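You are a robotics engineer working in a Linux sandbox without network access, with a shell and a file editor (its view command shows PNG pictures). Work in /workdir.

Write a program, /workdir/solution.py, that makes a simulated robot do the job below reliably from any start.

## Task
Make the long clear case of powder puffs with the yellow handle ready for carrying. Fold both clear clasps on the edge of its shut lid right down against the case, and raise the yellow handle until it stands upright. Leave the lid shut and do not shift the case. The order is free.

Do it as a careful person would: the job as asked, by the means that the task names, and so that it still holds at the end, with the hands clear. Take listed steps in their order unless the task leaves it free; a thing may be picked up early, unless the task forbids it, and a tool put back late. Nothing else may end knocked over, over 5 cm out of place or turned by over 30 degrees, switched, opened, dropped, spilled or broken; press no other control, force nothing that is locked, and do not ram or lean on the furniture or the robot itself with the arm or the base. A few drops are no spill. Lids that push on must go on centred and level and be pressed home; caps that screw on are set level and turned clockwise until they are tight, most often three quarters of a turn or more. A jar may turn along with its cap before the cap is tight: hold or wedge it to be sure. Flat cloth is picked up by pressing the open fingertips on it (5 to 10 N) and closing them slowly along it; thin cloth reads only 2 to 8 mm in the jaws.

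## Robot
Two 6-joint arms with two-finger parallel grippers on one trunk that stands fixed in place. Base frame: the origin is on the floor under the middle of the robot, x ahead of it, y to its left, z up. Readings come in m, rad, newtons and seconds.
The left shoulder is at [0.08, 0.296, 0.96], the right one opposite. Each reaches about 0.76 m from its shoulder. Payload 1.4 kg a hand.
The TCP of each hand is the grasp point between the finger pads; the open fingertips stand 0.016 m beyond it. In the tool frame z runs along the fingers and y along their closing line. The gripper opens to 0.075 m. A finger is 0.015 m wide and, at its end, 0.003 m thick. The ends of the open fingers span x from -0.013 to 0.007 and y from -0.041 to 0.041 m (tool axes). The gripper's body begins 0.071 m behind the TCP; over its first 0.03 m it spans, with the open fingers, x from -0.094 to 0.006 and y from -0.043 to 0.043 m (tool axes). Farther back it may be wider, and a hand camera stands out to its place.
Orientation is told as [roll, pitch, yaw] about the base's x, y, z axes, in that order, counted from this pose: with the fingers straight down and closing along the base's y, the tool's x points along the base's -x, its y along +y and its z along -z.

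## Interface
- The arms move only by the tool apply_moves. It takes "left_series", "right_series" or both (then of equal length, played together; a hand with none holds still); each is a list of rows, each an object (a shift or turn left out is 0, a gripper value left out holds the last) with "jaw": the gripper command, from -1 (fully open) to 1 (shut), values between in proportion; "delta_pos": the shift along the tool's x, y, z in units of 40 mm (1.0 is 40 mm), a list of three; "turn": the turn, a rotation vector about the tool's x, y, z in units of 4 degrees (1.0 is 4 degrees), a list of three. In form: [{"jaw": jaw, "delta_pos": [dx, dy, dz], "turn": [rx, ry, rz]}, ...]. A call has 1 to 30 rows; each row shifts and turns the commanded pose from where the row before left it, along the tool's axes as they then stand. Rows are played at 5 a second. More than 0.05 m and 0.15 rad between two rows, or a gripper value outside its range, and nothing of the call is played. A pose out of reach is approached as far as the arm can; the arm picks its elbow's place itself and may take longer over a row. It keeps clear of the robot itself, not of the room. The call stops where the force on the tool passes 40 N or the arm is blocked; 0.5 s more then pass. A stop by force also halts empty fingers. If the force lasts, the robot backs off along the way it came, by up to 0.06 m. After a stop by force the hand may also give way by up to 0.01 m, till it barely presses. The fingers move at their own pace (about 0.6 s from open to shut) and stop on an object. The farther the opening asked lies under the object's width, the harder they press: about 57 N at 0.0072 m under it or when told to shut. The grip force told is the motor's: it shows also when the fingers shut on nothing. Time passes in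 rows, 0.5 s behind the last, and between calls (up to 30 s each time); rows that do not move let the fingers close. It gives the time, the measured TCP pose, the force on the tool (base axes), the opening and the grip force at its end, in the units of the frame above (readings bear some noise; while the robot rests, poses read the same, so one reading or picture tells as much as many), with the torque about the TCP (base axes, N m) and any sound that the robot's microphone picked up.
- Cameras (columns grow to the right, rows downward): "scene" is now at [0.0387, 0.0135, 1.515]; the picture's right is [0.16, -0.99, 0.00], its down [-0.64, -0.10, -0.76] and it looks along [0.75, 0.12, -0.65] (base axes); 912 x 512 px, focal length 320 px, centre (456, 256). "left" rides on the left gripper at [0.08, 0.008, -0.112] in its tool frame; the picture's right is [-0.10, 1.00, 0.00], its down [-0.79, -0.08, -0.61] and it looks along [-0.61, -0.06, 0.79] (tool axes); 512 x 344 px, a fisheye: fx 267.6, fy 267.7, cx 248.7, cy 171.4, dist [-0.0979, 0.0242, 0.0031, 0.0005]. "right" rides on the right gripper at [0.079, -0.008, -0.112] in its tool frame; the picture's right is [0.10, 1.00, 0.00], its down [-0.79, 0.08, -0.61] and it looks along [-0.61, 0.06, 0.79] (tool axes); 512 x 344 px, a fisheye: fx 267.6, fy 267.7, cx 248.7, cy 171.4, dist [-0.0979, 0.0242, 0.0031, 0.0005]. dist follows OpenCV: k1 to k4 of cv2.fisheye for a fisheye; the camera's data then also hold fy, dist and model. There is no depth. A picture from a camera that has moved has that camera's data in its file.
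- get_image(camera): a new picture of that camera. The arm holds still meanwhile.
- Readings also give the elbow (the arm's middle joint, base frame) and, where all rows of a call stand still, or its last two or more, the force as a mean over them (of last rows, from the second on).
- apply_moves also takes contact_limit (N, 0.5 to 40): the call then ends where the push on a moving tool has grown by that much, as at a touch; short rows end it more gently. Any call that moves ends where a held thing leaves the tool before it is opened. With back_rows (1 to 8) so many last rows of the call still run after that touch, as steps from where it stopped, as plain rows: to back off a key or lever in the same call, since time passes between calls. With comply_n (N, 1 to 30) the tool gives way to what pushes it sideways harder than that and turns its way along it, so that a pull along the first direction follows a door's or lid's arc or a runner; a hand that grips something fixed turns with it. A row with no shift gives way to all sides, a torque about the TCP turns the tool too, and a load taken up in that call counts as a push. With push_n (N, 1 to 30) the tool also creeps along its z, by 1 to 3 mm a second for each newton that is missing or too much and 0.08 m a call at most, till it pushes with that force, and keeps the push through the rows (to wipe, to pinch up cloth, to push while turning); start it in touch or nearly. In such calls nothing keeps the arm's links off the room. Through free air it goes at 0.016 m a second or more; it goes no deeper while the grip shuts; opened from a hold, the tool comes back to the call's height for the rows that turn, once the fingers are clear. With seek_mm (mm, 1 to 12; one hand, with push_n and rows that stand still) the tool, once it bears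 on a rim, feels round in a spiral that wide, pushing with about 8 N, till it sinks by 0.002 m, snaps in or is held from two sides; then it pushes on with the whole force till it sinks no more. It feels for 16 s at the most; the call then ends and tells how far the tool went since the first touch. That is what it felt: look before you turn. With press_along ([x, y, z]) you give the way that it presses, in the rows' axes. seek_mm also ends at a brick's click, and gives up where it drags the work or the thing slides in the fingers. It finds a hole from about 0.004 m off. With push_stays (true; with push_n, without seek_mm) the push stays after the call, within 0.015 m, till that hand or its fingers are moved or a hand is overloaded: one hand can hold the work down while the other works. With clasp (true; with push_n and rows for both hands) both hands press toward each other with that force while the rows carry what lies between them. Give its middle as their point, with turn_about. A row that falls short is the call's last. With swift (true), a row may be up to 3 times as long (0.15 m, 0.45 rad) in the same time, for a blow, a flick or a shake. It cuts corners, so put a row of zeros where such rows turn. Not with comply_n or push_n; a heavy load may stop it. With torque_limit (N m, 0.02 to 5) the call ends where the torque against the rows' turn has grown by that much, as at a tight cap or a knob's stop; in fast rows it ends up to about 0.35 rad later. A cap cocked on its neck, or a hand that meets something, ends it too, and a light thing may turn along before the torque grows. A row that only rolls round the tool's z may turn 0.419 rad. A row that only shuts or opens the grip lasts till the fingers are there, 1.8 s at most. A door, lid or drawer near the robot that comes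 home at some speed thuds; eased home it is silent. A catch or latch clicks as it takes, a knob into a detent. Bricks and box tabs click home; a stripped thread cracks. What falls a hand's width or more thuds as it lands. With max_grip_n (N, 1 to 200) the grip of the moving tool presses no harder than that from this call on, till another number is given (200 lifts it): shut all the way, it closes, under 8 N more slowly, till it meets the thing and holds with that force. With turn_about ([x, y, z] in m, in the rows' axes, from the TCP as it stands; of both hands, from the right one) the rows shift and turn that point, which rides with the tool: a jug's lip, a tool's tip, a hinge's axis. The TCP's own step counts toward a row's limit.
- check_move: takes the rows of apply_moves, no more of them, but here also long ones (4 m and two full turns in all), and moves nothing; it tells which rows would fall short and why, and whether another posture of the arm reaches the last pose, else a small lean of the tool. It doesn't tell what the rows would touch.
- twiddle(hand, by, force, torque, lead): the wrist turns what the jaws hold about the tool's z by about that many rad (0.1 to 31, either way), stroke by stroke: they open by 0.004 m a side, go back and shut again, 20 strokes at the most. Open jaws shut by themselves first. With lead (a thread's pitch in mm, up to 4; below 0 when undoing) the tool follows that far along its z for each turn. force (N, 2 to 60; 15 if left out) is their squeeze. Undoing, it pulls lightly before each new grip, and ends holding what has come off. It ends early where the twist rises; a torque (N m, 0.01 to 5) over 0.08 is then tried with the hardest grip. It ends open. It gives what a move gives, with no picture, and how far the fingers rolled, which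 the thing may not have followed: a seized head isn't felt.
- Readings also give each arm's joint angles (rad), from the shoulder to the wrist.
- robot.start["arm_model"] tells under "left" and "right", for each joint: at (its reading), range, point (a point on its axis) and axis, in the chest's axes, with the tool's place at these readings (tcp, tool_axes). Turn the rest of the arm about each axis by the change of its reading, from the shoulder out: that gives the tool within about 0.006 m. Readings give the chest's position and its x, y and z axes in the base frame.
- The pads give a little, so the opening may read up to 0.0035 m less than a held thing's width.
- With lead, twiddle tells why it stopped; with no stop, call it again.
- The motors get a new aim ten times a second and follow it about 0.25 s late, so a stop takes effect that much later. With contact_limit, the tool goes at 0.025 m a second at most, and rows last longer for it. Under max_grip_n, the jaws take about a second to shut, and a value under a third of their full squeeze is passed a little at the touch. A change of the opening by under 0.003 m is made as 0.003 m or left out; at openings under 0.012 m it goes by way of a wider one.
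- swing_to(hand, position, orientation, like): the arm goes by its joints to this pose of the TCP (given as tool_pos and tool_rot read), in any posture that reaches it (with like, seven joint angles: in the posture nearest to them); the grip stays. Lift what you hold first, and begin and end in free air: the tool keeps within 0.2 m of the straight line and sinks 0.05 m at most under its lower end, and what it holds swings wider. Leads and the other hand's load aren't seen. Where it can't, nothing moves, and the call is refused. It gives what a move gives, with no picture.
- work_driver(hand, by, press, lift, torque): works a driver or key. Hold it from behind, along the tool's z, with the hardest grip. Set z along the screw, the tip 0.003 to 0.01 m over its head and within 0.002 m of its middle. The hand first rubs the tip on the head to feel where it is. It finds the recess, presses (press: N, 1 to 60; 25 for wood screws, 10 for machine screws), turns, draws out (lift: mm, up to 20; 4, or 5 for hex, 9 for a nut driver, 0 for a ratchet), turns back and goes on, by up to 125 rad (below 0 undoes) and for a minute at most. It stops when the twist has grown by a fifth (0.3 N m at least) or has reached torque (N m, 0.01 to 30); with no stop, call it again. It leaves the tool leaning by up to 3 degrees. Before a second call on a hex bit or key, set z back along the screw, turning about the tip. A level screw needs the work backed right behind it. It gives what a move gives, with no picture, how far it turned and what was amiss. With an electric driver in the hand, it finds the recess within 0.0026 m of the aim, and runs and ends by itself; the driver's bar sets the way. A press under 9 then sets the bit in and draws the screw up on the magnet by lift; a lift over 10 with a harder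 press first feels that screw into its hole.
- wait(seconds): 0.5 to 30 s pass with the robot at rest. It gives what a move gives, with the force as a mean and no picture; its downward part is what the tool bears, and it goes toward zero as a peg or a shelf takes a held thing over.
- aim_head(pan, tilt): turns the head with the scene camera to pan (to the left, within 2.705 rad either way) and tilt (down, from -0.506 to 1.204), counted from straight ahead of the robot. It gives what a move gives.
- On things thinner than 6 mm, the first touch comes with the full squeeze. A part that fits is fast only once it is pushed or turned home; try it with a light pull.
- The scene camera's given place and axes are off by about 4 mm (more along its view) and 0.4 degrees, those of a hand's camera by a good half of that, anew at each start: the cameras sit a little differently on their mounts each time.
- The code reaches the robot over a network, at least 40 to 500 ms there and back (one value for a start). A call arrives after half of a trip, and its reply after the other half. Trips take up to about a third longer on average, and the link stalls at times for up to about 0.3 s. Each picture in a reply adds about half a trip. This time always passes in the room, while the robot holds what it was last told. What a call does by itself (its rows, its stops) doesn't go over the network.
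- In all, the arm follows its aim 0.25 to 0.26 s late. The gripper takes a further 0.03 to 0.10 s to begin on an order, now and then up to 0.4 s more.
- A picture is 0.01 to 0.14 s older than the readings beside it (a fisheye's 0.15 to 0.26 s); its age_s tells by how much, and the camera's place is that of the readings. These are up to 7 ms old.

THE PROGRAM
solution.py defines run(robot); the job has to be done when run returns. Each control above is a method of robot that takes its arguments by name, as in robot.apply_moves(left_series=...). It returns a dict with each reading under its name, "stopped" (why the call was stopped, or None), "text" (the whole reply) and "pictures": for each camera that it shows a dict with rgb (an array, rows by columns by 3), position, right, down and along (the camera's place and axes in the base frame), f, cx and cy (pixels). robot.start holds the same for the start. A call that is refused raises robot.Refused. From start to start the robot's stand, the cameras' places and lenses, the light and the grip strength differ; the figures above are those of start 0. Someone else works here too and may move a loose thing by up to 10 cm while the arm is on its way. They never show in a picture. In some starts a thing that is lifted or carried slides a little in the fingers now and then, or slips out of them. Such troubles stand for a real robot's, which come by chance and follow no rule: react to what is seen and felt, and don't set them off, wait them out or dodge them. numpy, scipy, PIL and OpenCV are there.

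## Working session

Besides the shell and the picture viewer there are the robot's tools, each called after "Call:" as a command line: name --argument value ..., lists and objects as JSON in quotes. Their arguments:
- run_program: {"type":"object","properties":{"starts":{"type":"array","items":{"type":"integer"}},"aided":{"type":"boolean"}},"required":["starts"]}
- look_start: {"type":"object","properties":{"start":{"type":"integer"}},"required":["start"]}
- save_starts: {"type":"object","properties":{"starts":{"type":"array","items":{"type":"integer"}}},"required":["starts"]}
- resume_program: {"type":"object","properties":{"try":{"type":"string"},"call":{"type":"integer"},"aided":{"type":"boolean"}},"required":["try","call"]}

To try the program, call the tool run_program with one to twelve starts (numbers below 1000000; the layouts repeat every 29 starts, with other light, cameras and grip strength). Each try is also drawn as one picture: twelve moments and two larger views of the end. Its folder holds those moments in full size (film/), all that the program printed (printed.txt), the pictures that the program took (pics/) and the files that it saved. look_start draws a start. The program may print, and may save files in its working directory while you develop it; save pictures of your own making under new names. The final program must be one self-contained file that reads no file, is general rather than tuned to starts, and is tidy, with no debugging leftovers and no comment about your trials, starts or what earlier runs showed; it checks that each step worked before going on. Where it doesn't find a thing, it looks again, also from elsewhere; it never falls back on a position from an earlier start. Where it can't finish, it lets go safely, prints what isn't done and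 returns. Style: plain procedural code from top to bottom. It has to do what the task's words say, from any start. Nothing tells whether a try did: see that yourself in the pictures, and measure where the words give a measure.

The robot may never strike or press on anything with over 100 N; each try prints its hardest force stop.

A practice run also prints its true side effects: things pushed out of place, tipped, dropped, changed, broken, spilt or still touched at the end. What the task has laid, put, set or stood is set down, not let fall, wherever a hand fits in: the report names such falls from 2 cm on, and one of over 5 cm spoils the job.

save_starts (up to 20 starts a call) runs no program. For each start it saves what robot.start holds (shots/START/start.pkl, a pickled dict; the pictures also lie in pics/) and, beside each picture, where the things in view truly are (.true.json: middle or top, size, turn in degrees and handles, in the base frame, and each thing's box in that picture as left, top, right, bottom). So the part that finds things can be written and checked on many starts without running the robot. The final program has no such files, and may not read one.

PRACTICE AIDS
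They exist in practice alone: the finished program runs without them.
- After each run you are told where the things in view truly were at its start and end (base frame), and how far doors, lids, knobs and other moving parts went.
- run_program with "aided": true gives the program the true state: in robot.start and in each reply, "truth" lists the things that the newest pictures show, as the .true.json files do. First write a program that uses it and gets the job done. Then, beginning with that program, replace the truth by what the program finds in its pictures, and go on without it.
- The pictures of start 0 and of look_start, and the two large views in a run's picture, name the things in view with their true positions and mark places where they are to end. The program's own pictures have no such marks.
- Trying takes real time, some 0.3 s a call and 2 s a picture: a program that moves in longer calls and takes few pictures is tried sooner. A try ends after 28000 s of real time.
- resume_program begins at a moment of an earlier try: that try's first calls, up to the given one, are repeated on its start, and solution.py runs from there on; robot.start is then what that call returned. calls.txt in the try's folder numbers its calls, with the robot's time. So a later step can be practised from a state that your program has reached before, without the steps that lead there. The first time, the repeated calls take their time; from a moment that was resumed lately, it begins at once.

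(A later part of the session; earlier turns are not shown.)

```bash
cd /workdir; ls dev runs; cat dev/head.py dev/vision.py
```

```text
dev:
arm.py
ba0.py
ba1.py
e1.py
e2.py
e3.py
e4.py
e5.py
e6.py
e7.py
exp.py
fits1.pkl
geo.py
head.py
kin.py
lib0.py
mont.py
sh.py
stiff.py
stiff2.py
t1.py
tips.py
vision.py
vt.py

runs:
003_start0
004_start1
005_start1
006_start1
007_start1
008_start1
009_start1
010_start1
011_start1
import cv2
import numpy as np
from scipy.ndimage import gaussian_filter1d, map_coordinates
from scipy.optimize import least_squares
from scipy.spatial.transform import Rotation as Rot

# The case's own frame: origin midway between the handle's pivots, x along the case (to the
# right when facing the clasps), y toward the lid's hinge, z up. Lengths in m.
DIM = dict(span=0.054, reach=0.036, la=0.1318, lb=0.0476, lz=-0.0067, ra=0.1329, rb=0.0486, rz=-0.0217,
           pitch=0.0435, dz=-0.023, cw=0.0158, c0=-0.0526, z0=-0.0093, c1=-0.0733, z1=-0.0163)
CLASP_X = 0.074
CLASP_PIVOT = np.array([0.0, -0.053, -0.013])
CLASP_OPEN = np.radians(75)
X, Y, Z = np.eye(3)


def turn(axis, angle):
    return Rot.from_rotvec(np.asarray(axis) * angle).as_matrix()


def camera_axes(pic):
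    return np.array([pic["right"], pic["down"], pic["along"]]).T


def project(pic, points):
    p = (points - pic["position"]) @ camera_axes(pic)
    if pic.get("model") == "fisheye":
        off = np.maximum(np.hypot(p[..., 0], p[..., 1]), 1e-9)
        angle = np.arctan2(off, p[..., 2])
        scale = angle * np.polyval([*pic["dist"][::-1], 1], angle ** 2) / off
    else:
        scale = 1 / np.maximum(p[..., 2], 1e-3)
    return p[..., :2] * scale[..., None] * [pic["f"], pic.get("fy", pic["f"])] + [pic["cx"], pic["cy"]]


def rays(pic, pixels):
    p = (pixels - [pic["cx"], pic["cy"]]) / [pic["f"], pic.get("fy", pic["f"])]
    if pic.get("model") == "fisheye":
        off = np.maximum(np.linalg.norm(p, axis=1), 1e-9)
        angle = off
        for _ in range(8):
            angle = off / np.polyval([*pic["dist"][::-1], 1], angle ** 2)
        d = np.column_stack([p * (np.sin(angle) / off)[:, None], np.cos(angle)])
    else:
        d = np.column_stack([p, np.ones(len(p))])
    d = d @ camera_axes(pic).T
    return d / np.linalg.norm(d, axis=1, keepdims=True)


def sample(image, pixels, outside=0.0):
    return map_coordinates(image, [pixels[..., 1], pixels[..., 0]], order=1, cval=outside)


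def prepare(pic):
    """Adds to a picture its brightness, its yellowness and where the dark hands hide the view."""
    rgb = cv2.GaussianBlur(pic["rgb"].astype(np.float32), (0, 0), 0.6)
    grey = rgb.mean(axis=2)
    pale = rgb[grey >= np.percentile(grey, 60)]
    white = np.median(pale, axis=0)
    r, g, b = np.moveaxis(rgb / white, 2, 0)
    yellow = (np.minimum(r, 1.5 * g) - b) / (r + b + 0.15) * (g < 1.02 * r)
    dark = (grey < 0.36 * white.mean()) & (yellow < 0.2)
    return dict(pic, position=np.asarray(pic["position"], float), grey=grey / white.mean(),
                yellow=yellow, dark=dark, mask=yellow > 0.27)


def handle_corners(angle):
    a, r = DIM["span"], DIM["reach"]
    y, z = r * np.cos(angle), r * np.sin(angle)
    return np.array([[-a, -0.07 * y, -0.07 * z], [-a, y, z], [a, y, z], [a, -0.07 * y, -0.07 * z]])


def clasp_corners(side, angle):
    w = DIM["cw"]
    plate = np.array([[-w, DIM["c0"], DIM["z0"]], [-w, DIM["c1"], DIM["z1"]],
                      [w, DIM["c1"], DIM["z1"]], [w, DIM["c0"], DIM["z0"]]])
    return (plate - CLASP_PIVOT) @ turn(X, CLASP_OPEN - angle).T + CLASP_PIVOT + side * CLASP_X * X


def along(a, b, count):
    """Points spread over the line from a to b, and the line's direction at each."""
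    a, b = np.asarray(a, float), np.asarray(b, float)
    points = a + np.outer((np.arange(count) + 0.5) / count, b - a)
    return np.hstack([points, np.tile((b - a) / np.linalg.norm(b - a), (count, 1))])


def bright_lines():
    """The lid's top edge, the rim and the dividers, which show as thin bright lines."""
    lines = []
    for a, b, z in ((DIM["la"], DIM["lb"], DIM["lz"]), (DIM["ra"], DIM["rb"], DIM["rz"])):
        lines += [along([-0.052, -b, z], [0.052, -b, z], 12)]
        for s in (-1, 1):
            lines += [along([s * 0.096, -b, z], [s * 0.126, -b, z], 4), along([s * a, -0.042, z], [s * a, 0.042, z], 9)]
    for k in range(-2, 3):
        lines += [along([k * DIM["pitch"], -0.042, DIM["dz"]], [k * DIM["pitch"], 0.036, DIM["dz"]], 7)]
    return np.vstack(lines)


def clasp_outline(side, angle):
    c = clasp_corners(side, angle)
    return np.vstack([along(c[k], c[(k + 1) % 4], 5) for k in range(4)])


def place(case, points):
    return case["pos"] + points @ case["rot"].T


def shifted(case, step, about):
    """The case shifted by step[:3], turned by step[3:6] about a point, its handle by step[6]."""
    q = turn(step[3:6], 1)
    return dict(case, pos=about + q @ (case["pos"] - about) + step[:3], rot=q @ case["rot"],
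                handle=case["handle"] + step[6])


def handle_distance(pic, case, dirs):
    """How far each ray passes from the middle line of the handle, in m."""
    corners = place(case, handle_corners(case["handle"])) - pic["position"]
    best = np.full(len(dirs), np.inf)
    for a, b in zip(corners, corners[1:]):
        start = a - dirs * (dirs @ a)[:, None]
        run = b - a - dirs * (dirs @ (b - a))[:, None]
        t = np.clip(-(start * run).sum(1) / ((run * run).sum(1) + 1e-12), 0, 1)
        best = np.minimum(best, np.linalg.norm(start + t[:, None] * run, axis=1))
    return best


def handle_misfit(pic, blob):
    """A function that tells, in pixels, how a case's handle and a yellow blob disagree."""
    pixels = np.argwhere(blob)[:, ::-1].astype(float)
    pixels = pixels[::1 + len(pixels) // 400]
    dirs = rays(pic, pixels)
    hidden = cv2.dilate(pic["dark"].astype(np.uint8), np.ones((5, 5), np.uint8)) > 0
    gap = cv2.distanceTransform((~(blob | hidden)).astype(np.uint8), cv2.DIST_L2, 5)

    def misfit(case):
        c = place(case, handle_corners(case["handle"]))
        scale = pic["f"] / np.linalg.norm(c.mean(0) - pic["position"])
        line = np.vstack([np.linspace(a, b, 8) for a, b in zip(c, c[1:])])
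        off = handle_distance(pic, case, dirs) * scale
        return np.concatenate([off * np.sqrt(40 / len(dirs)) / max(1, 0.002 * scale),
                               sample(gap, project(pic, line))])
    return misfit


def profiles(pic, case, lines, reach):
    """Brightness across model lines: pixel places, normals, offsets in pixels, values, usable ones."""
    points = place(case, lines[:, :3])
    at = project(pic, points)
    run = project(pic, points + 0.001 * lines[:, 3:] @ case["rot"].T) - at
    run /= np.linalg.norm(run, axis=1, keepdims=True) + 1e-9
    normal = run[:, ::-1] * [1, -1]
    step = np.maximum(0.5, 0.0004 * pic["f"] / np.linalg.norm(points - pic["position"], axis=1))
    offsets = step[:, None] * np.arange(-reach - 6, reach + 7)
    grid = at[:, None] + offsets[..., None] * normal[:, None]
    values = np.mean([sample(pic["grey"], grid + k * (step[:, None] * run)[:, None]) for k in (-4, -2, 0, 2, 4)], axis=0)
    middle = grid[:, reach:reach + 13]
    usable = sample((pic["dark"] | pic["mask"]).astype(np.float32), middle, 1).max(1) < 0.3
    return at, normal, offsets, values, usable


def line_evidence(pic, case, reach):
    """Model points, and how much each offset across their line looks like that line (0 to 1)."""
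    lines = bright_lines()
    at, normal, offsets, values, usable = profiles(pic, case, lines, reach)
    parts = [(lines, at, normal, offsets, -gaussian_filter1d(values, 2.5, order=2) / 0.003 * usable[:, None])]
    for side, angle in zip((-1, 1), case["clasps"]):
        lines = clasp_outline(side, angle)
        at, normal, offsets, values, usable = profiles(pic, case, lines, reach)
        inward = np.sign(((at.mean(0) - at) * normal).sum(1)) * usable
        parts.append((lines, at, normal, offsets, gaussian_filter1d(values, 2, order=1) / 0.02 * inward[:, None]))
    lines, at, normal, offsets, strength = (np.concatenate(p) for p in zip(*parts))
    strength = np.maximum(strength[:, 6:-6], 0)
    return lines[:, :3], at, normal, offsets[:, 6:-6], strength / (1 + strength)


def fit_case(pic, blob, guess, about, spread):
    """Fits the case to a picture, from a guess that is good to within spread (see shifted)."""
    misfit = handle_misfit(pic, blob)
    rough = least_squares(lambda s: np.r_[misfit(shifted(guess, s * spread, about)), s], np.zeros(7),
                          loss="soft_l1", f_scale=2, max_nfev=40)
    state, doubt = rough.x, np.linalg.inv(rough.jac.T @ rough.jac)
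    random = np.random.default_rng(0)

    # The handle alone leaves the case's lean open: try many poses against the clear parts.
    case = shifted(guess, state * spread, about)
    points, at, normal, offsets, strength = line_evidence(pic, case, 40)
    slopes = np.array([((project(pic, place(shifted(guess, (state + 0.01 * e) * spread, about), points)) - at)
                        * normal).sum(1) / 0.01 for e in np.eye(7)]) / (offsets[:, 1] - offsets[:, 0])
    centre, cloud, inverse = np.zeros(7), 4 * doubt, np.linalg.inv(doubt)
    for blur in (2.5, 2, 1.5, 1, 0.7, 0.5):
        tries = random.multivariate_normal(centre, cloud, 4000)
        index = np.clip(np.rint(tries @ slopes).astype(int) + 40, 0, 80)
        score = gaussian_filter1d(strength, blur)[np.arange(len(points)), index].sum(1)
        best = tries[np.argsort(0.15 * ((tries @ inverse) * tries).sum(1) - score)[:40]]
        centre, cloud = best[:10].mean(0), 1.5 * np.cov(best.T) + 1e-4 * doubt
    state = state + centre

    for reach in (5, 4, 3):
        points, at, normal, offsets, strength = line_evidence(pic, shifted(guess, state * spread, about), reach)
        peak = strength ** 4 + 1e-12
        found = at + normal * ((peak * offsets).sum(1) / peak.sum(1))[:, None]
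        weight = strength.max(1) / (offsets[:, 1] - offsets[:, 0])

        def errors(s):
            case = shifted(guess, s * spread, about)
            return np.r_[((project(pic, place(case, points)) - found) * normal).sum(1) * weight, misfit(case), s]
        state = least_squares(errors, state, loss="soft_l1", max_nfev=10).x
    case = shifted(guess, state * spread, about)
    strength = line_evidence(pic, case, 1)[4].max(1)
    return dict(case, support=strength.sum(), misfit=np.sqrt(np.mean(misfit(case) ** 2)))
```

```bash
cd /workdir; cat dev/arm.py dev/exp.py; cat dev/e7.py; cat dev/sh.py
```

```text
JOINTS = [0, 1, 3, 4, 5, 6]
STIFFNESS = np.array([80.0, 80.0, 80.0, 40.0, 10.0, 10.0])  # N m per rad, shoulder to wrist
DOWN = np.diag([-1.0, 1.0, -1.0])
TIP = np.array([0.005, 0.0, 0.016])  # between the fingertips, in the tool frame


def arm_model(start, hand):
    model = start["arm_model"][hand]
    arm = {key: np.array(model[key], float)[JOINTS] for key in ("at", "range", "point", "axis")}
    arm["axis"] /= np.linalg.norm(arm["axis"], axis=1, keepdims=True)
    arm["point"] += start["chest position"]
    arm["rot"] = Rot.from_matrix(np.array(model["tool_axes"]).T).as_matrix()
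    arm["tip"] = np.array(model["tcp"]) + start["chest position"] + arm["rot"] @ TIP
    return arm


def forward(arm, q):
    """The fingertips' place, the tool's axes and the Jacobian at these joint angles."""
    rot, shift, points, axes = np.eye(3), np.zeros(3), [], []
    turns = Rot.from_rotvec(arm["axis"] * (q - arm["at"])[:, None]).as_matrix()
    for point, axis, joint in zip(arm["point"], arm["axis"], turns):
        points.append(rot @ point + shift)
        axes.append(rot @ axis)
        shift = shift + rot @ (point - joint @ point)
        rot = rot @ joint
    tip = rot @ arm["tip"] + shift
    return tip, rot @ arm["rot"], np.vstack([np.cross(axes, tip - points).T, np.transpose(axes)])


def inverse(arm, tip, rot):
    """Joint angles for a pose, and how far they are from their ends (below 0: out of reach)."""
    low, high = arm["range"].T
    q = arm["at"].copy()
    for _ in range(40):
        p, r, jacobian = forward(arm, q)
        error = np.r_[tip - p, 0.2 * Rot.from_matrix(rot @ r.T).as_rotvec()]
        if np.linalg.norm(error) < 1e-4:
            return q, min((q - low).min(), (high - q).min())
        jacobian[3:] *= 0.2
        step = np.linalg.solve(jacobian.T @ jacobian + 1e-4 * np.eye(6), jacobian.T @ error)
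        q = np.clip(q + step * min(1, 0.4 / np.abs(step).max()), low, high)
    return q, -np.linalg.norm(error)


def pressing(arm, tip, rot, force):
    """The pose to command so that the springy joints press with a force at the given pose."""
    q = inverse(arm, tip, rot)[0]
    torque = forward(arm, q)[2][:3].T @ force
    return forward(arm, q + torque / STIFFNESS)[:2]


import pickle
np.set_printoptions(precision=1, suppress=True, linewidth=200)
DOWN = np.diag([-1., 1., -1.]); TIP = np.array([.005, 0, .016]); LOG = []; S = {}
def pose_of(r, h):
    return np.array(r[h+'_tool_pos']), Rot.from_euler('xyz', r[h+'_tool_rot']).as_matrix() @ DOWN
def aim(yaw, tilt, lean=0): return turn(Z, np.radians(yaw)+np.pi/2) @ turn(Y, -np.radians(tilt)) @ turn(X, np.radians(lean)) @ DOWN
def rows_between(p0, R0, p1, R1, step=0.03, jaw=None, n=1):
    w = Rot.from_matrix(R0.T@R1).as_rotvec()
    n = int(max(n, np.ceil(np.linalg.norm(p1-p0)/step), np.ceil(np.linalg.norm(w)/.12)))
    rows = []; R = R0
    for i in range(n):
        row = {'delta_pos': (R.T@(p1-p0)/n/0.04).tolist(), 'turn': (np.degrees(w)/n/4).tolist()}
        if jaw is not None: row['jaw'] = jaw
        rows.append(row); R = R@turn(w, 1/n)
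    return rows
def true_case(r):
    T = S.setdefault('T', {}); T.update({x['name']: x for x in r['truth']}); h = T['carry handle']
    u = np.array(h['axis']); u = u/np.linalg.norm(u)
    return dict(pos=np.array(h['pivot']), rot=np.array([u, np.cross(Z, u), Z]).T, handle=np.radians(h['now']), clasps=[np.radians(T[k]['now']) if k in T else CLASP_OPEN for k in ('left clasp', 'right clasp')])
def begin(robot):
    S['robot'] = robot; S['r'] = robot.start; S['T0'] = true_case(robot.start)
    S['cmd'] = {h: pose_of(robot.start, h) for h in ('left', 'right')}
    S['case'] = {h: dict(S['T0']) for h in ('left', 'right')}
    LOG.append(('start', robot.start))
def tip(h):
    p, R = pose_of(S['r'], h); c = S['case'][h]
    return (p+R@TIP-c['pos'])@c['rot']
def report(tag, h):
    r = S['r']; T = true_case(r); T0 = S['T0']
    c = S['case'][h]; p, R = S['cmd'][h]
    extra = [l for l in r['text'].split('\n') if not l.startswith(('t:', 'left_', 'right_', 'chest', 'head', 'left joints', 'right joints'))]
    print(tag, h[0], 't%.0f' % r['t'], 'cmd', (p+R@TIP-c['pos'])@c['rot']*1000, 'tip', tip(h)*1000, 'F', np.array(r[h+'_contact_force'])@T0['rot'], 'gap %.1f' % (1000*r[h+'_finger_gap']),
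          '| case', (T['pos']-T0['pos'])@T0['rot']*1000, '%.1f' % np.degrees(Rot.from_matrix(T0['rot'].T@T['rot']).as_rotvec()[2]), 'H %.0f' % np.degrees(T['handle']), np.degrees(T['clasps']), *extra)
def go(h, tag, pts, R=None, jaw=None, step=.03, n=1, **kw):
    c = S['case'][h]; rows = []; p0, R0 = S['cmd'][h]
    pts = np.atleast_2d(pts)
    for i, pt in enumerate(pts):
        R1 = R0 if R is None else c['rot']@(R[i] if isinstance(R, list) else R)
        p1 = place(c, pt/1000.)-R1@TIP
        rows += rows_between(p0, R0, p1, R1, step, jaw, n); p0, R0 = p1, R1
    r = S['r'] = S['robot'].apply_moves(**{h+'_series': rows}, **kw)
    S['cmd'][h] = (p0, R0) if not r['stopped'] and not any('reach' in k for k in r) else pose_of(r, h)
    LOG.append((tag+'_move', r)); report(tag, h)
    return r
def snap(cam, tag):
    r = S['robot'].get_image(camera=cam); LOG.append((tag, dict(S['r'], pictures=r['pictures'], truth=r['truth']))); true_case(r); return r
def look(h, tag, wide=False):
    r = snap(h, tag); pic = prepare(r['pictures'][h]); T = true_case(r)
    g = dict(S['case'][h], clasps=T['clasps'], handle=T['handle']); tcp = pose_of(S['r'], h)[0]
    blob = pic['mask'].copy(); blob[blob] = handle_distance(pic, g, rays(pic, np.argwhere(blob)[:, ::-1].astype(float))) < .05
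    c = S['case'][h] = fit_case(pic, blob, g, tcp, np.array([.01]*3+[.07 if wide else .03]*3+[.01]))
    LOG[-1][1]['fit'] = c
    print('  look', tag, 'tip', tip(h)*1000, 'err', (c['rot'].T@(tcp-c['pos'])-T['rot'].T@(tcp-T['pos']))*1000, np.degrees(Rot.from_matrix(c['rot'].T@T['rot']).as_rotvec()), 'sup %.0f mis %.2f' % (c['support'], c['misfit']), 'H %.0f' % np.degrees(T['handle']), np.degrees(T['clasps']))
def dump(): pickle.dump(LOG, open('log.pkl', 'wb'))
def press(h, tag, n, d, rows=5, **kw):
    R = S['cmd'][h][1]; d = (S['case'][h]['rot']@np.array(d, float))@R
    r = S['r'] = S['robot'].apply_moves(**{h+'_series': [{}]*rows}, push_n=n, press_along=(d/np.linalg.norm(d)).tolist(), **kw)
    LOG.append((tag+'_move', r)); report(tag, h); return r
def goal(h, pt, R, F=(0,0,0)):
    c = S['case'][h]; arm = arm_model(S['robot'].start, h)
    p, R = pressing(arm, place(c, np.array(pt)/1000.), c['rot']@R, c['rot']@np.array(F, float))
    return p-R@TIP, R
def play(tag, jaw={}, n=1, **paths):
    series = {}
    for h, poses in paths.items():
        p0, R0 = S['cmd'][h]; rows = []
        for p1, R1 in poses:
            rows += rows_between(p0, R0, p1, R1, .045, jaw.get(h), n); p0, R0 = p1, R1
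        series[h+'_series'] = rows
    m = max(map(len, series.values()))
    r = S['r'] = S['robot'].apply_moves(**{k: v+[{}]*(m-len(v)) for k, v in series.items()})
    for h in paths:
        S['cmd'][h] = paths[h][-1] if not r['stopped'] and not any('reach' in k for k in r) else pose_of(r, h)
    LOG.append((tag+'_move', dict(r, cmd=dict(S['cmd']))))
    for h in paths: report(tag, h)
    return r
def rolled(tilt, roll, yaw=0): return aim(yaw, tilt) @ turn(Z, np.radians(roll))
def grip(h, tag, jaw, n=None, rows=1):
    kw = {'max_grip_n': n} if n else {}
    r = S['r'] = S['robot'].apply_moves(**{h+'_series': [{'jaw': jaw}]*rows}, **kw)
    if r['stopped']: S['cmd'][h] = pose_of(r, h)
    LOG.append((tag+'_move', r)); report(tag+' G%.0f' % r[h+'_grasp_force'], h); return r
def lag(h):
    arm = arm_model(S['robot'].start, h); p, R = S['cmd'][h]
    q = np.array(S['r'][h+'_joint angles'])[JOINTS]
    print('      lag', (inverse(arm, p+R@TIP, R)[0]-q)*100, 'mm %.0f' % (1000*np.linalg.norm(p-pose_of(S['r'], h)[0])))
def run(robot):
    begin(robot)
    go('left', 'l0', [-100,0,80], aim(-90,40)); look('left', 'l0', True)
    go('left', 'l1', [-20,5,40], aim(-90,40), jaw=.5); look('left', 'l1')
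    RL = aim(-90,40); PL = [20,5,-12]
    for name, seq, n in [('slow', [(0,0,-f) for f in (5,10,15,20,20.1,20.2,20.3,20.4,20.5,25,28,31,34)], 3), ('lat', [(0,0,-10),(0,0,-20),(0,-2,-20),(0,-4,-20),(0,-6,-20),(0,-8,-20)], 3), ('fast', [(0,0,-10),(0,0,-20),(0,-3,-20),(0,-6,-20),(0,-8,-20)], 1)]:
        go('left', 'l3', [20,5,0], RL, step=.01)
        for F in seq:
            r = play(name+str(F), n=n, left=[goal('left', PL, RL, F)]); lag('left')
            if r['stopped']: break
        play('up', n=8, left=[goal('left', [20,5,-5], RL)])
        go('left', 'l3', [20,5,20], RL)
    dump()
from vt import *
import sys
L=pickle.load(open(f'../runs/{sys.argv[1]}/log.pkl','rb')); want=sys.argv[2].split(',')
x0,y0,w,h,f=map(int,sys.argv[3].split(',')) if len(sys.argv)>3 else (0,0,512,344,1)
ims=[]
for t,r in L[1:]:
    if t in want or want==['all']:
        for c,p in r.get('pictures',{}).items():
            im=bright(p['rgb'][::-1,::-1,::-1] if c!='scene' else p['rgb'][:,:,::-1])
            ims.append(lab(cv2.resize(im[y0:y0+h,x0:x0+w],None,fx=f,fy=f,interpolation=cv2.INTER_CUBIC),t))
mont(ims,max(1,1560//(w*f)),'../v/a.png')
```

Call:
look_start --start 1

```text
t: 0.0
left_tool_pos: [0.2964, 0.152, 0.9742]
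left_tool_rot: [-0.009, -0.003, -0.002]
left_contact_force: [0.4, 0.2, -0.3]
left_ft_torque: [-0.03, 0.0, 0.01]
left_finger_gap: 0.0749
left_grasp_force: 0.1
left_joint angles: [0.482, 0.166, 0.0, 1.669, 1.302, 1.564, 0.48]
left_elbow: [0.1159, 0.2711, 1.2199]
right_tool_pos: [0.3004, -0.1446, 0.9753]
right_tool_rot: [0.004, -0.004, 0.007]
right_contact_force: [-1.2, -0.2, -0.2]
right_ft_torque: [0.0, 0.0, -0.02]
right_finger_gap: 0.0749
right_grasp_force: 0.1
right_joint angles: [0.501, 0.194, 0.0, 1.63, 1.314, 1.569, 0.494]
right_elbow: [0.122, -0.2659, 1.219]
chest position: [0.0001, -0.0002, 0.9598]
chest axes: [[1.0, 0.0004, 0.0], [-0.0004, 1.0, 0.0], [0.0, 0.0, 1.0]]
head pan, tilt: [-0.04, 0.799]
pictures: runs/012_start1/pics/000_scene.png, runs/012_start1/pics/000_right.png, runs/012_start1/pics/000_left.png
```

```bash
cd /workdir; cat dev/e6.py; cat dev/stiff2.py; cat dev/vt.py dev/mont.py; python3 -c "
import json
d=json.load(open('shots/1/pics/000_scene.true.json'));print(json.dumps(d)[:3000])"
```

```text
def run(robot):
    begin(robot)
    go('right', 'r0', [60,-130,80], aim(0,40)); look('right', 'r0', True)
    go('left', 'l0', [-170,-50,70], aim(-90,40)); look('left', 'l0', True)
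    RR = rolled(50, 90); print('camera side', RR@X)
    go('right', 'r1', [74,-100,40], RR); look('right', 'r1')
    go('right', 'r2', [74,-70,5], jaw=1); look('right', 'r2')
    go('right', 'r3', [[74,-69,-25],[74,-65,-40]], step=.005); snap('right', 'r3'); snap('left', 'r3L')
    go('right', 'r4', [[74,-80,-35],[74,-80,0]], step=.01)
    go('right', 'r5', [74,-66,0], jaw=-1); look('right', 'r5')
    go('right', 'r6', [74,-42,-22], step=.01); look('right', 'r6'); snap('left', 'r6L')
    for n in (10, 20, 30, 45, 200):
        grip('right', f'g{n}', 1, n, 3); r = snap('right', f'g{n}')
        if true_case(r)['clasps'][1] < .02: break
    snap('left', 'gL')
    grip('right', 'open', -1)
    go('right', 'back', [[74,-66,0],[74,-100,40]]); look('right', 'back'); snap('left', 'endL')
    dump()
from vt import *
exec(open('arm.py').read())
import sys
for run in sys.argv[1:]:
  L=pickle.load(open(f'../runs/{run}/log.pkl','rb')); s=L[0][1]
  for t,r in L:
    if 'cmd' in r and t.endswith('_move') and not r['stopped']:
      for h in ('left','right'):
        arm=arm_model(s,h); q=np.array(r[h+'_joint angles'])[JOINTS]; p,R=r['cmd'][h]
        dq=inverse(arm,p+R@TIP,R)[0]-q
        if np.abs(dq).max()<.03 or (h=='left' and t[0]=='p'): continue
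        Jv=forward(arm,q)[2][:3]
        F=np.linalg.solve(Jv[:,:3].T,80*dq[:3]); tau=Jv.T@F
        u=np.array([.7071,-.7071,0]);v=np.array([.7071,.7071,0])
        print(f'{t[:18]:18}',h[0],'F',(np.array([u,v,Z])@F).round(1),'tau',tau[3:].round(2),'dq',dq[3:].round(3),'read',(-np.array([u,v,Z])@r[h+'_contact_force']).round(1),np.array(r[h+'_ft_torque']).round(2))
exec(open('/workdir/dev/head.py').read()); exec(open('/workdir/dev/vision.py').read())
from mont import *
import pickle,time
np.set_printoptions(precision=4,suppress=True,linewidth=170)
def true_case(r):
    T={x['name']:x for x in r['truth']}; h=T['carry handle']
    u=np.array(h['axis']);u/=np.linalg.norm(u)
    return dict(pos=np.array(h['pivot']),rot=np.array([u,np.cross(Z,u),Z]).T,handle=np.radians(h['now']),clasps=[np.radians(T[k]['now']) if k in T else CLASP_OPEN for k in('left clasp','right clasp')])
def show(pic,case,f=2,crop=None):
    im=cv2.resize(bright(pic['rgb'][:,:,::-1]),None,fx=f,fy=f,interpolation=cv2.INTER_CUBIC)
    c=handle_corners(case['handle'])
    P=np.vstack([bright_lines(),clasp_outline(-1,case['clasps'][0]),clasp_outline(1,case['clasps'][1])]+[along(a,b,6) for a,b in zip(c,c[1:])])
    Q=(project(pic,place(case,P[:,:3]))+.5)*f-.5
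    for q in Q: cv2.circle(im,tuple(np.int32(np.clip(q,-1e5,1e5)*16)),20,(0,0,255),-1,cv2.LINE_AA,4)
    if crop:
        x,y=np.int32(np.clip(Q.mean(0)-np.array(crop)/2,0,np.array(im.shape[1::-1])-crop)); im=im[y:y+crop[1],x:x+crop[0]]
    return im[::-1,::-1] if pic.get('model') else im
def rel(case,T,tcp):
    # where the tool truly is minus where it reads, in the case's axes
    p=case['rot'].T@(tcp-case['pos'])-T['rot'].T@(tcp-T['pos'])
    return p*1000,np.degrees(Rot.from_matrix(case['rot'].T@T['rot']).as_rotvec())
import pickle,sys,cv2,numpy as np
def mont(ims,cols,out):
    h=max(i.shape[0] for i in ims);w=max(i.shape[1] for i in ims)
    ims=[cv2.copyMakeBorder(i,0,h-i.shape[0],0,w-i.shape[1],cv2.BORDER_CONSTANT) for i in ims]
    while len(ims)%cols: ims.append(np.zeros_like(ims[0]))
    cv2.imwrite(out,np.vstack([np.hstack(ims[i:i+cols]) for i in range(0,len(ims),cols)]))
def lab(im,t):
    im=np.ascontiguousarray(im); cv2.putText(im,t,(5,18),0,.6,(0,255,0),1); return im
def bright(im):
    return np.clip(im.astype(float)*(220/np.percentile(im,99)),0,255).astype(np.uint8)
if __name__=='__main__':
    L=pickle.load(open(sys.argv[1]+'/log.pkl','rb'))
    ims=[]
    for t,r in L[1:]:
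        for c,p in r.get('pictures',{}).items():
            if c!='scene': ims.append(lab(bright(p['rgb'][::-1,::-1,::-1]),t))
    mont(ims,3,'v/a.png')
def zoom(rgb,x0,y0,w,h,f,flip=True,st=10,gain=True):
    im=rgb[::-1,::-1,::-1] if flip else rgb[:,:,::-1]
    im=im[y0:y0+h,x0:x0+w].astype(float)
    if gain:
        lo,hi=np.percentile(im,[12,99.7]); im=(im-lo)/(hi-lo)*255
    im=cv2.resize(np.clip(im,0,255).astype(np.uint8),None,fx=f,fy=f,interpolation=cv2.INTER_CUBIC)
    for x in range(-(-x0//st)*st,x0+w,st):
        X=int((x-x0+.5)*f); cv2.line(im,(X,0),(X,8),(0,0,255),1)
        if x%(2*st)==0: cv2.putText(im,str(x),(X-12,20),0,.4,(0,0,255),1)
        for y in range(-(-y0//st)*st,y0+h,st): cv2.circle(im,(X,int((y-y0+.5)*f)),1,(0,0,255),-1)
    for y in range(-(-y0//st)*st,y0+h,st):
        if y%(2*st)==0: cv2.putText(im,str(y),(0,int((y-y0+.5)*f)+4),0,.4,(0,0,255),1)
    return im
{"time_s": 0.0, "things": [{"name": "left clasp", "centre": [0.42, 0.029, 0.817], "handles": [[0.412, 0.022, 0.818]], "moves": "turns", "axis": [-0.71, 0.71, 0.0], "pivot": [0.426, 0.036, 0.816], "now": 74.8, "shut_open": [0.0, 100.0]}, {"name": "right clasp", "centre": [0.524, -0.075, 0.817], "handles": [[0.517, -0.083, 0.818]], "moves": "turns", "axis": [-0.71, 0.71, 0.0], "pivot": [0.531, -0.069, 0.816], "now": 74.8, "shut_open": [0.0, 100.0]}, {"name": "carry handle", "centre": [0.537, 0.042, 0.829], "handles": [[0.542, 0.047, 0.829]], "moves": "turns", "axis": [0.71, -0.71, 0.0], "pivot": [0.516, 0.021, 0.829], "now": -0.0, "shut_open": [0.0, 90.0], "box": [406, 290, 452, 329]}, {"name": "stained powder puff", "centre": [0.425, 0.101, 0.779], "corners": [[0.446, 0.115, 0.781], [0.44, 0.122, 0.781], [0.404, 0.086, 0.777], [0.411, 0.081, 0.777]], "top_z": 0.805, "box": [391, 348, 409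, 369]}, {"name": "powder puff", "centre": [0.433, 0.093, 0.778], "corners": [[0.452, 0.11, 0.783], [0.447, 0.113, 0.777], [0.414, 0.076, 0.781], [0.417, 0.073, 0.774]], "top_z": 0.804, "box": [396, 345, 413, 365]}, {"name": "powder puff", "centre": [0.443, 0.09, 0.779], "corners": [[0.462, 0.107, 0.784], [0.458, 0.111, 0.778], [0.422, 0.074, 0.78], [0.428, 0.07, 0.779]], "top_z": 0.805, "box": [397, 341, 414, 360]}, {"name": "powder puff", "centre": [0.449, 0.085, 0.78], "corners": [[0.469, 0.103, 0.781], [0.467, 0.105, 0.781], [0.428, 0.068, 0.773], [0.431, 0.064, 0.778]], "top_z": 0.807, "box": [399, 339, 417, 359]}, {"name": "powder puff", "centre": [0.457, 0.068, 0.777], "corners": [[0.477, 0.082, 0.782], [0.471, 0.088, 0.769], [0.437, 0.055, 0.773], [0.443, 0.049, 0.785]], "top_z": 0.802, "box": [407, 336, 423, 356]}, {"name": "powder puff", "centre": [0.466, 0.066, 0.776], "corners": [[0.484, 0.081, 0.778], [0.479, 0.084, 0.768], [0.448, 0.051, 0.774], [0.45, 0.048, 0.774]], "top_z": 0.799, "box": [410, 334, 424, 349]}, {"name": "powder puff", "centre": [0.472, 0.061, 0.78], "corners": [[0.493, 0.078, 0.785], [0.488, 0.082, 0.778], [0.451, 0.045, 0.782], [0.455, 0.041, 0.774]], "top_z": 0.807, "box": [409, 329, 427, 350]}, {"name": "powder puff", "centre": [0.475, 0.051, 0.777], "corners": [[0.494, 0.065, 0.778], [0.491, 0.07, 0.772], [0.455, 0.037, 0.776], [0.46, 0.032, 0.782]], "top_z": 0.802, "box": [417, 330, 431, 348]}, {"name": "powder puff", "centre": [0.49, 0.048, 0.778], "corners": [[0.509, 0.064, 0.772], [0.505, 0.068, 0.779], [0.47, 0.033, 0.777], [0.475, 0.029, 0.777]], "top_z": 0.803, "box": [417, 325, 432, 341]}, {"name": "puff case lid", "centre": [0.516, 0.021, 0.822], "handles": [[0.481, -0.014, 0.817]], "moves": "turns", "axis": [-0.71, 0.71, 0.0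], "pivot": [0.554, 0.059, 0.809], "now": -0.0, "shut_open": [0.0, 184.0], "box": [382, 273, 483, 367]}, {"name": "powder puff", "centre": [0.49, 0.036, 0.777], "corners": [[0.509, 0.052, 0.771], [0.503, 0.055, 0.784], [0.471, 0.021, 0.784], [0.474, 0.018, 0.784]], "top_z": 0.802, "box": [421, 325, 
```

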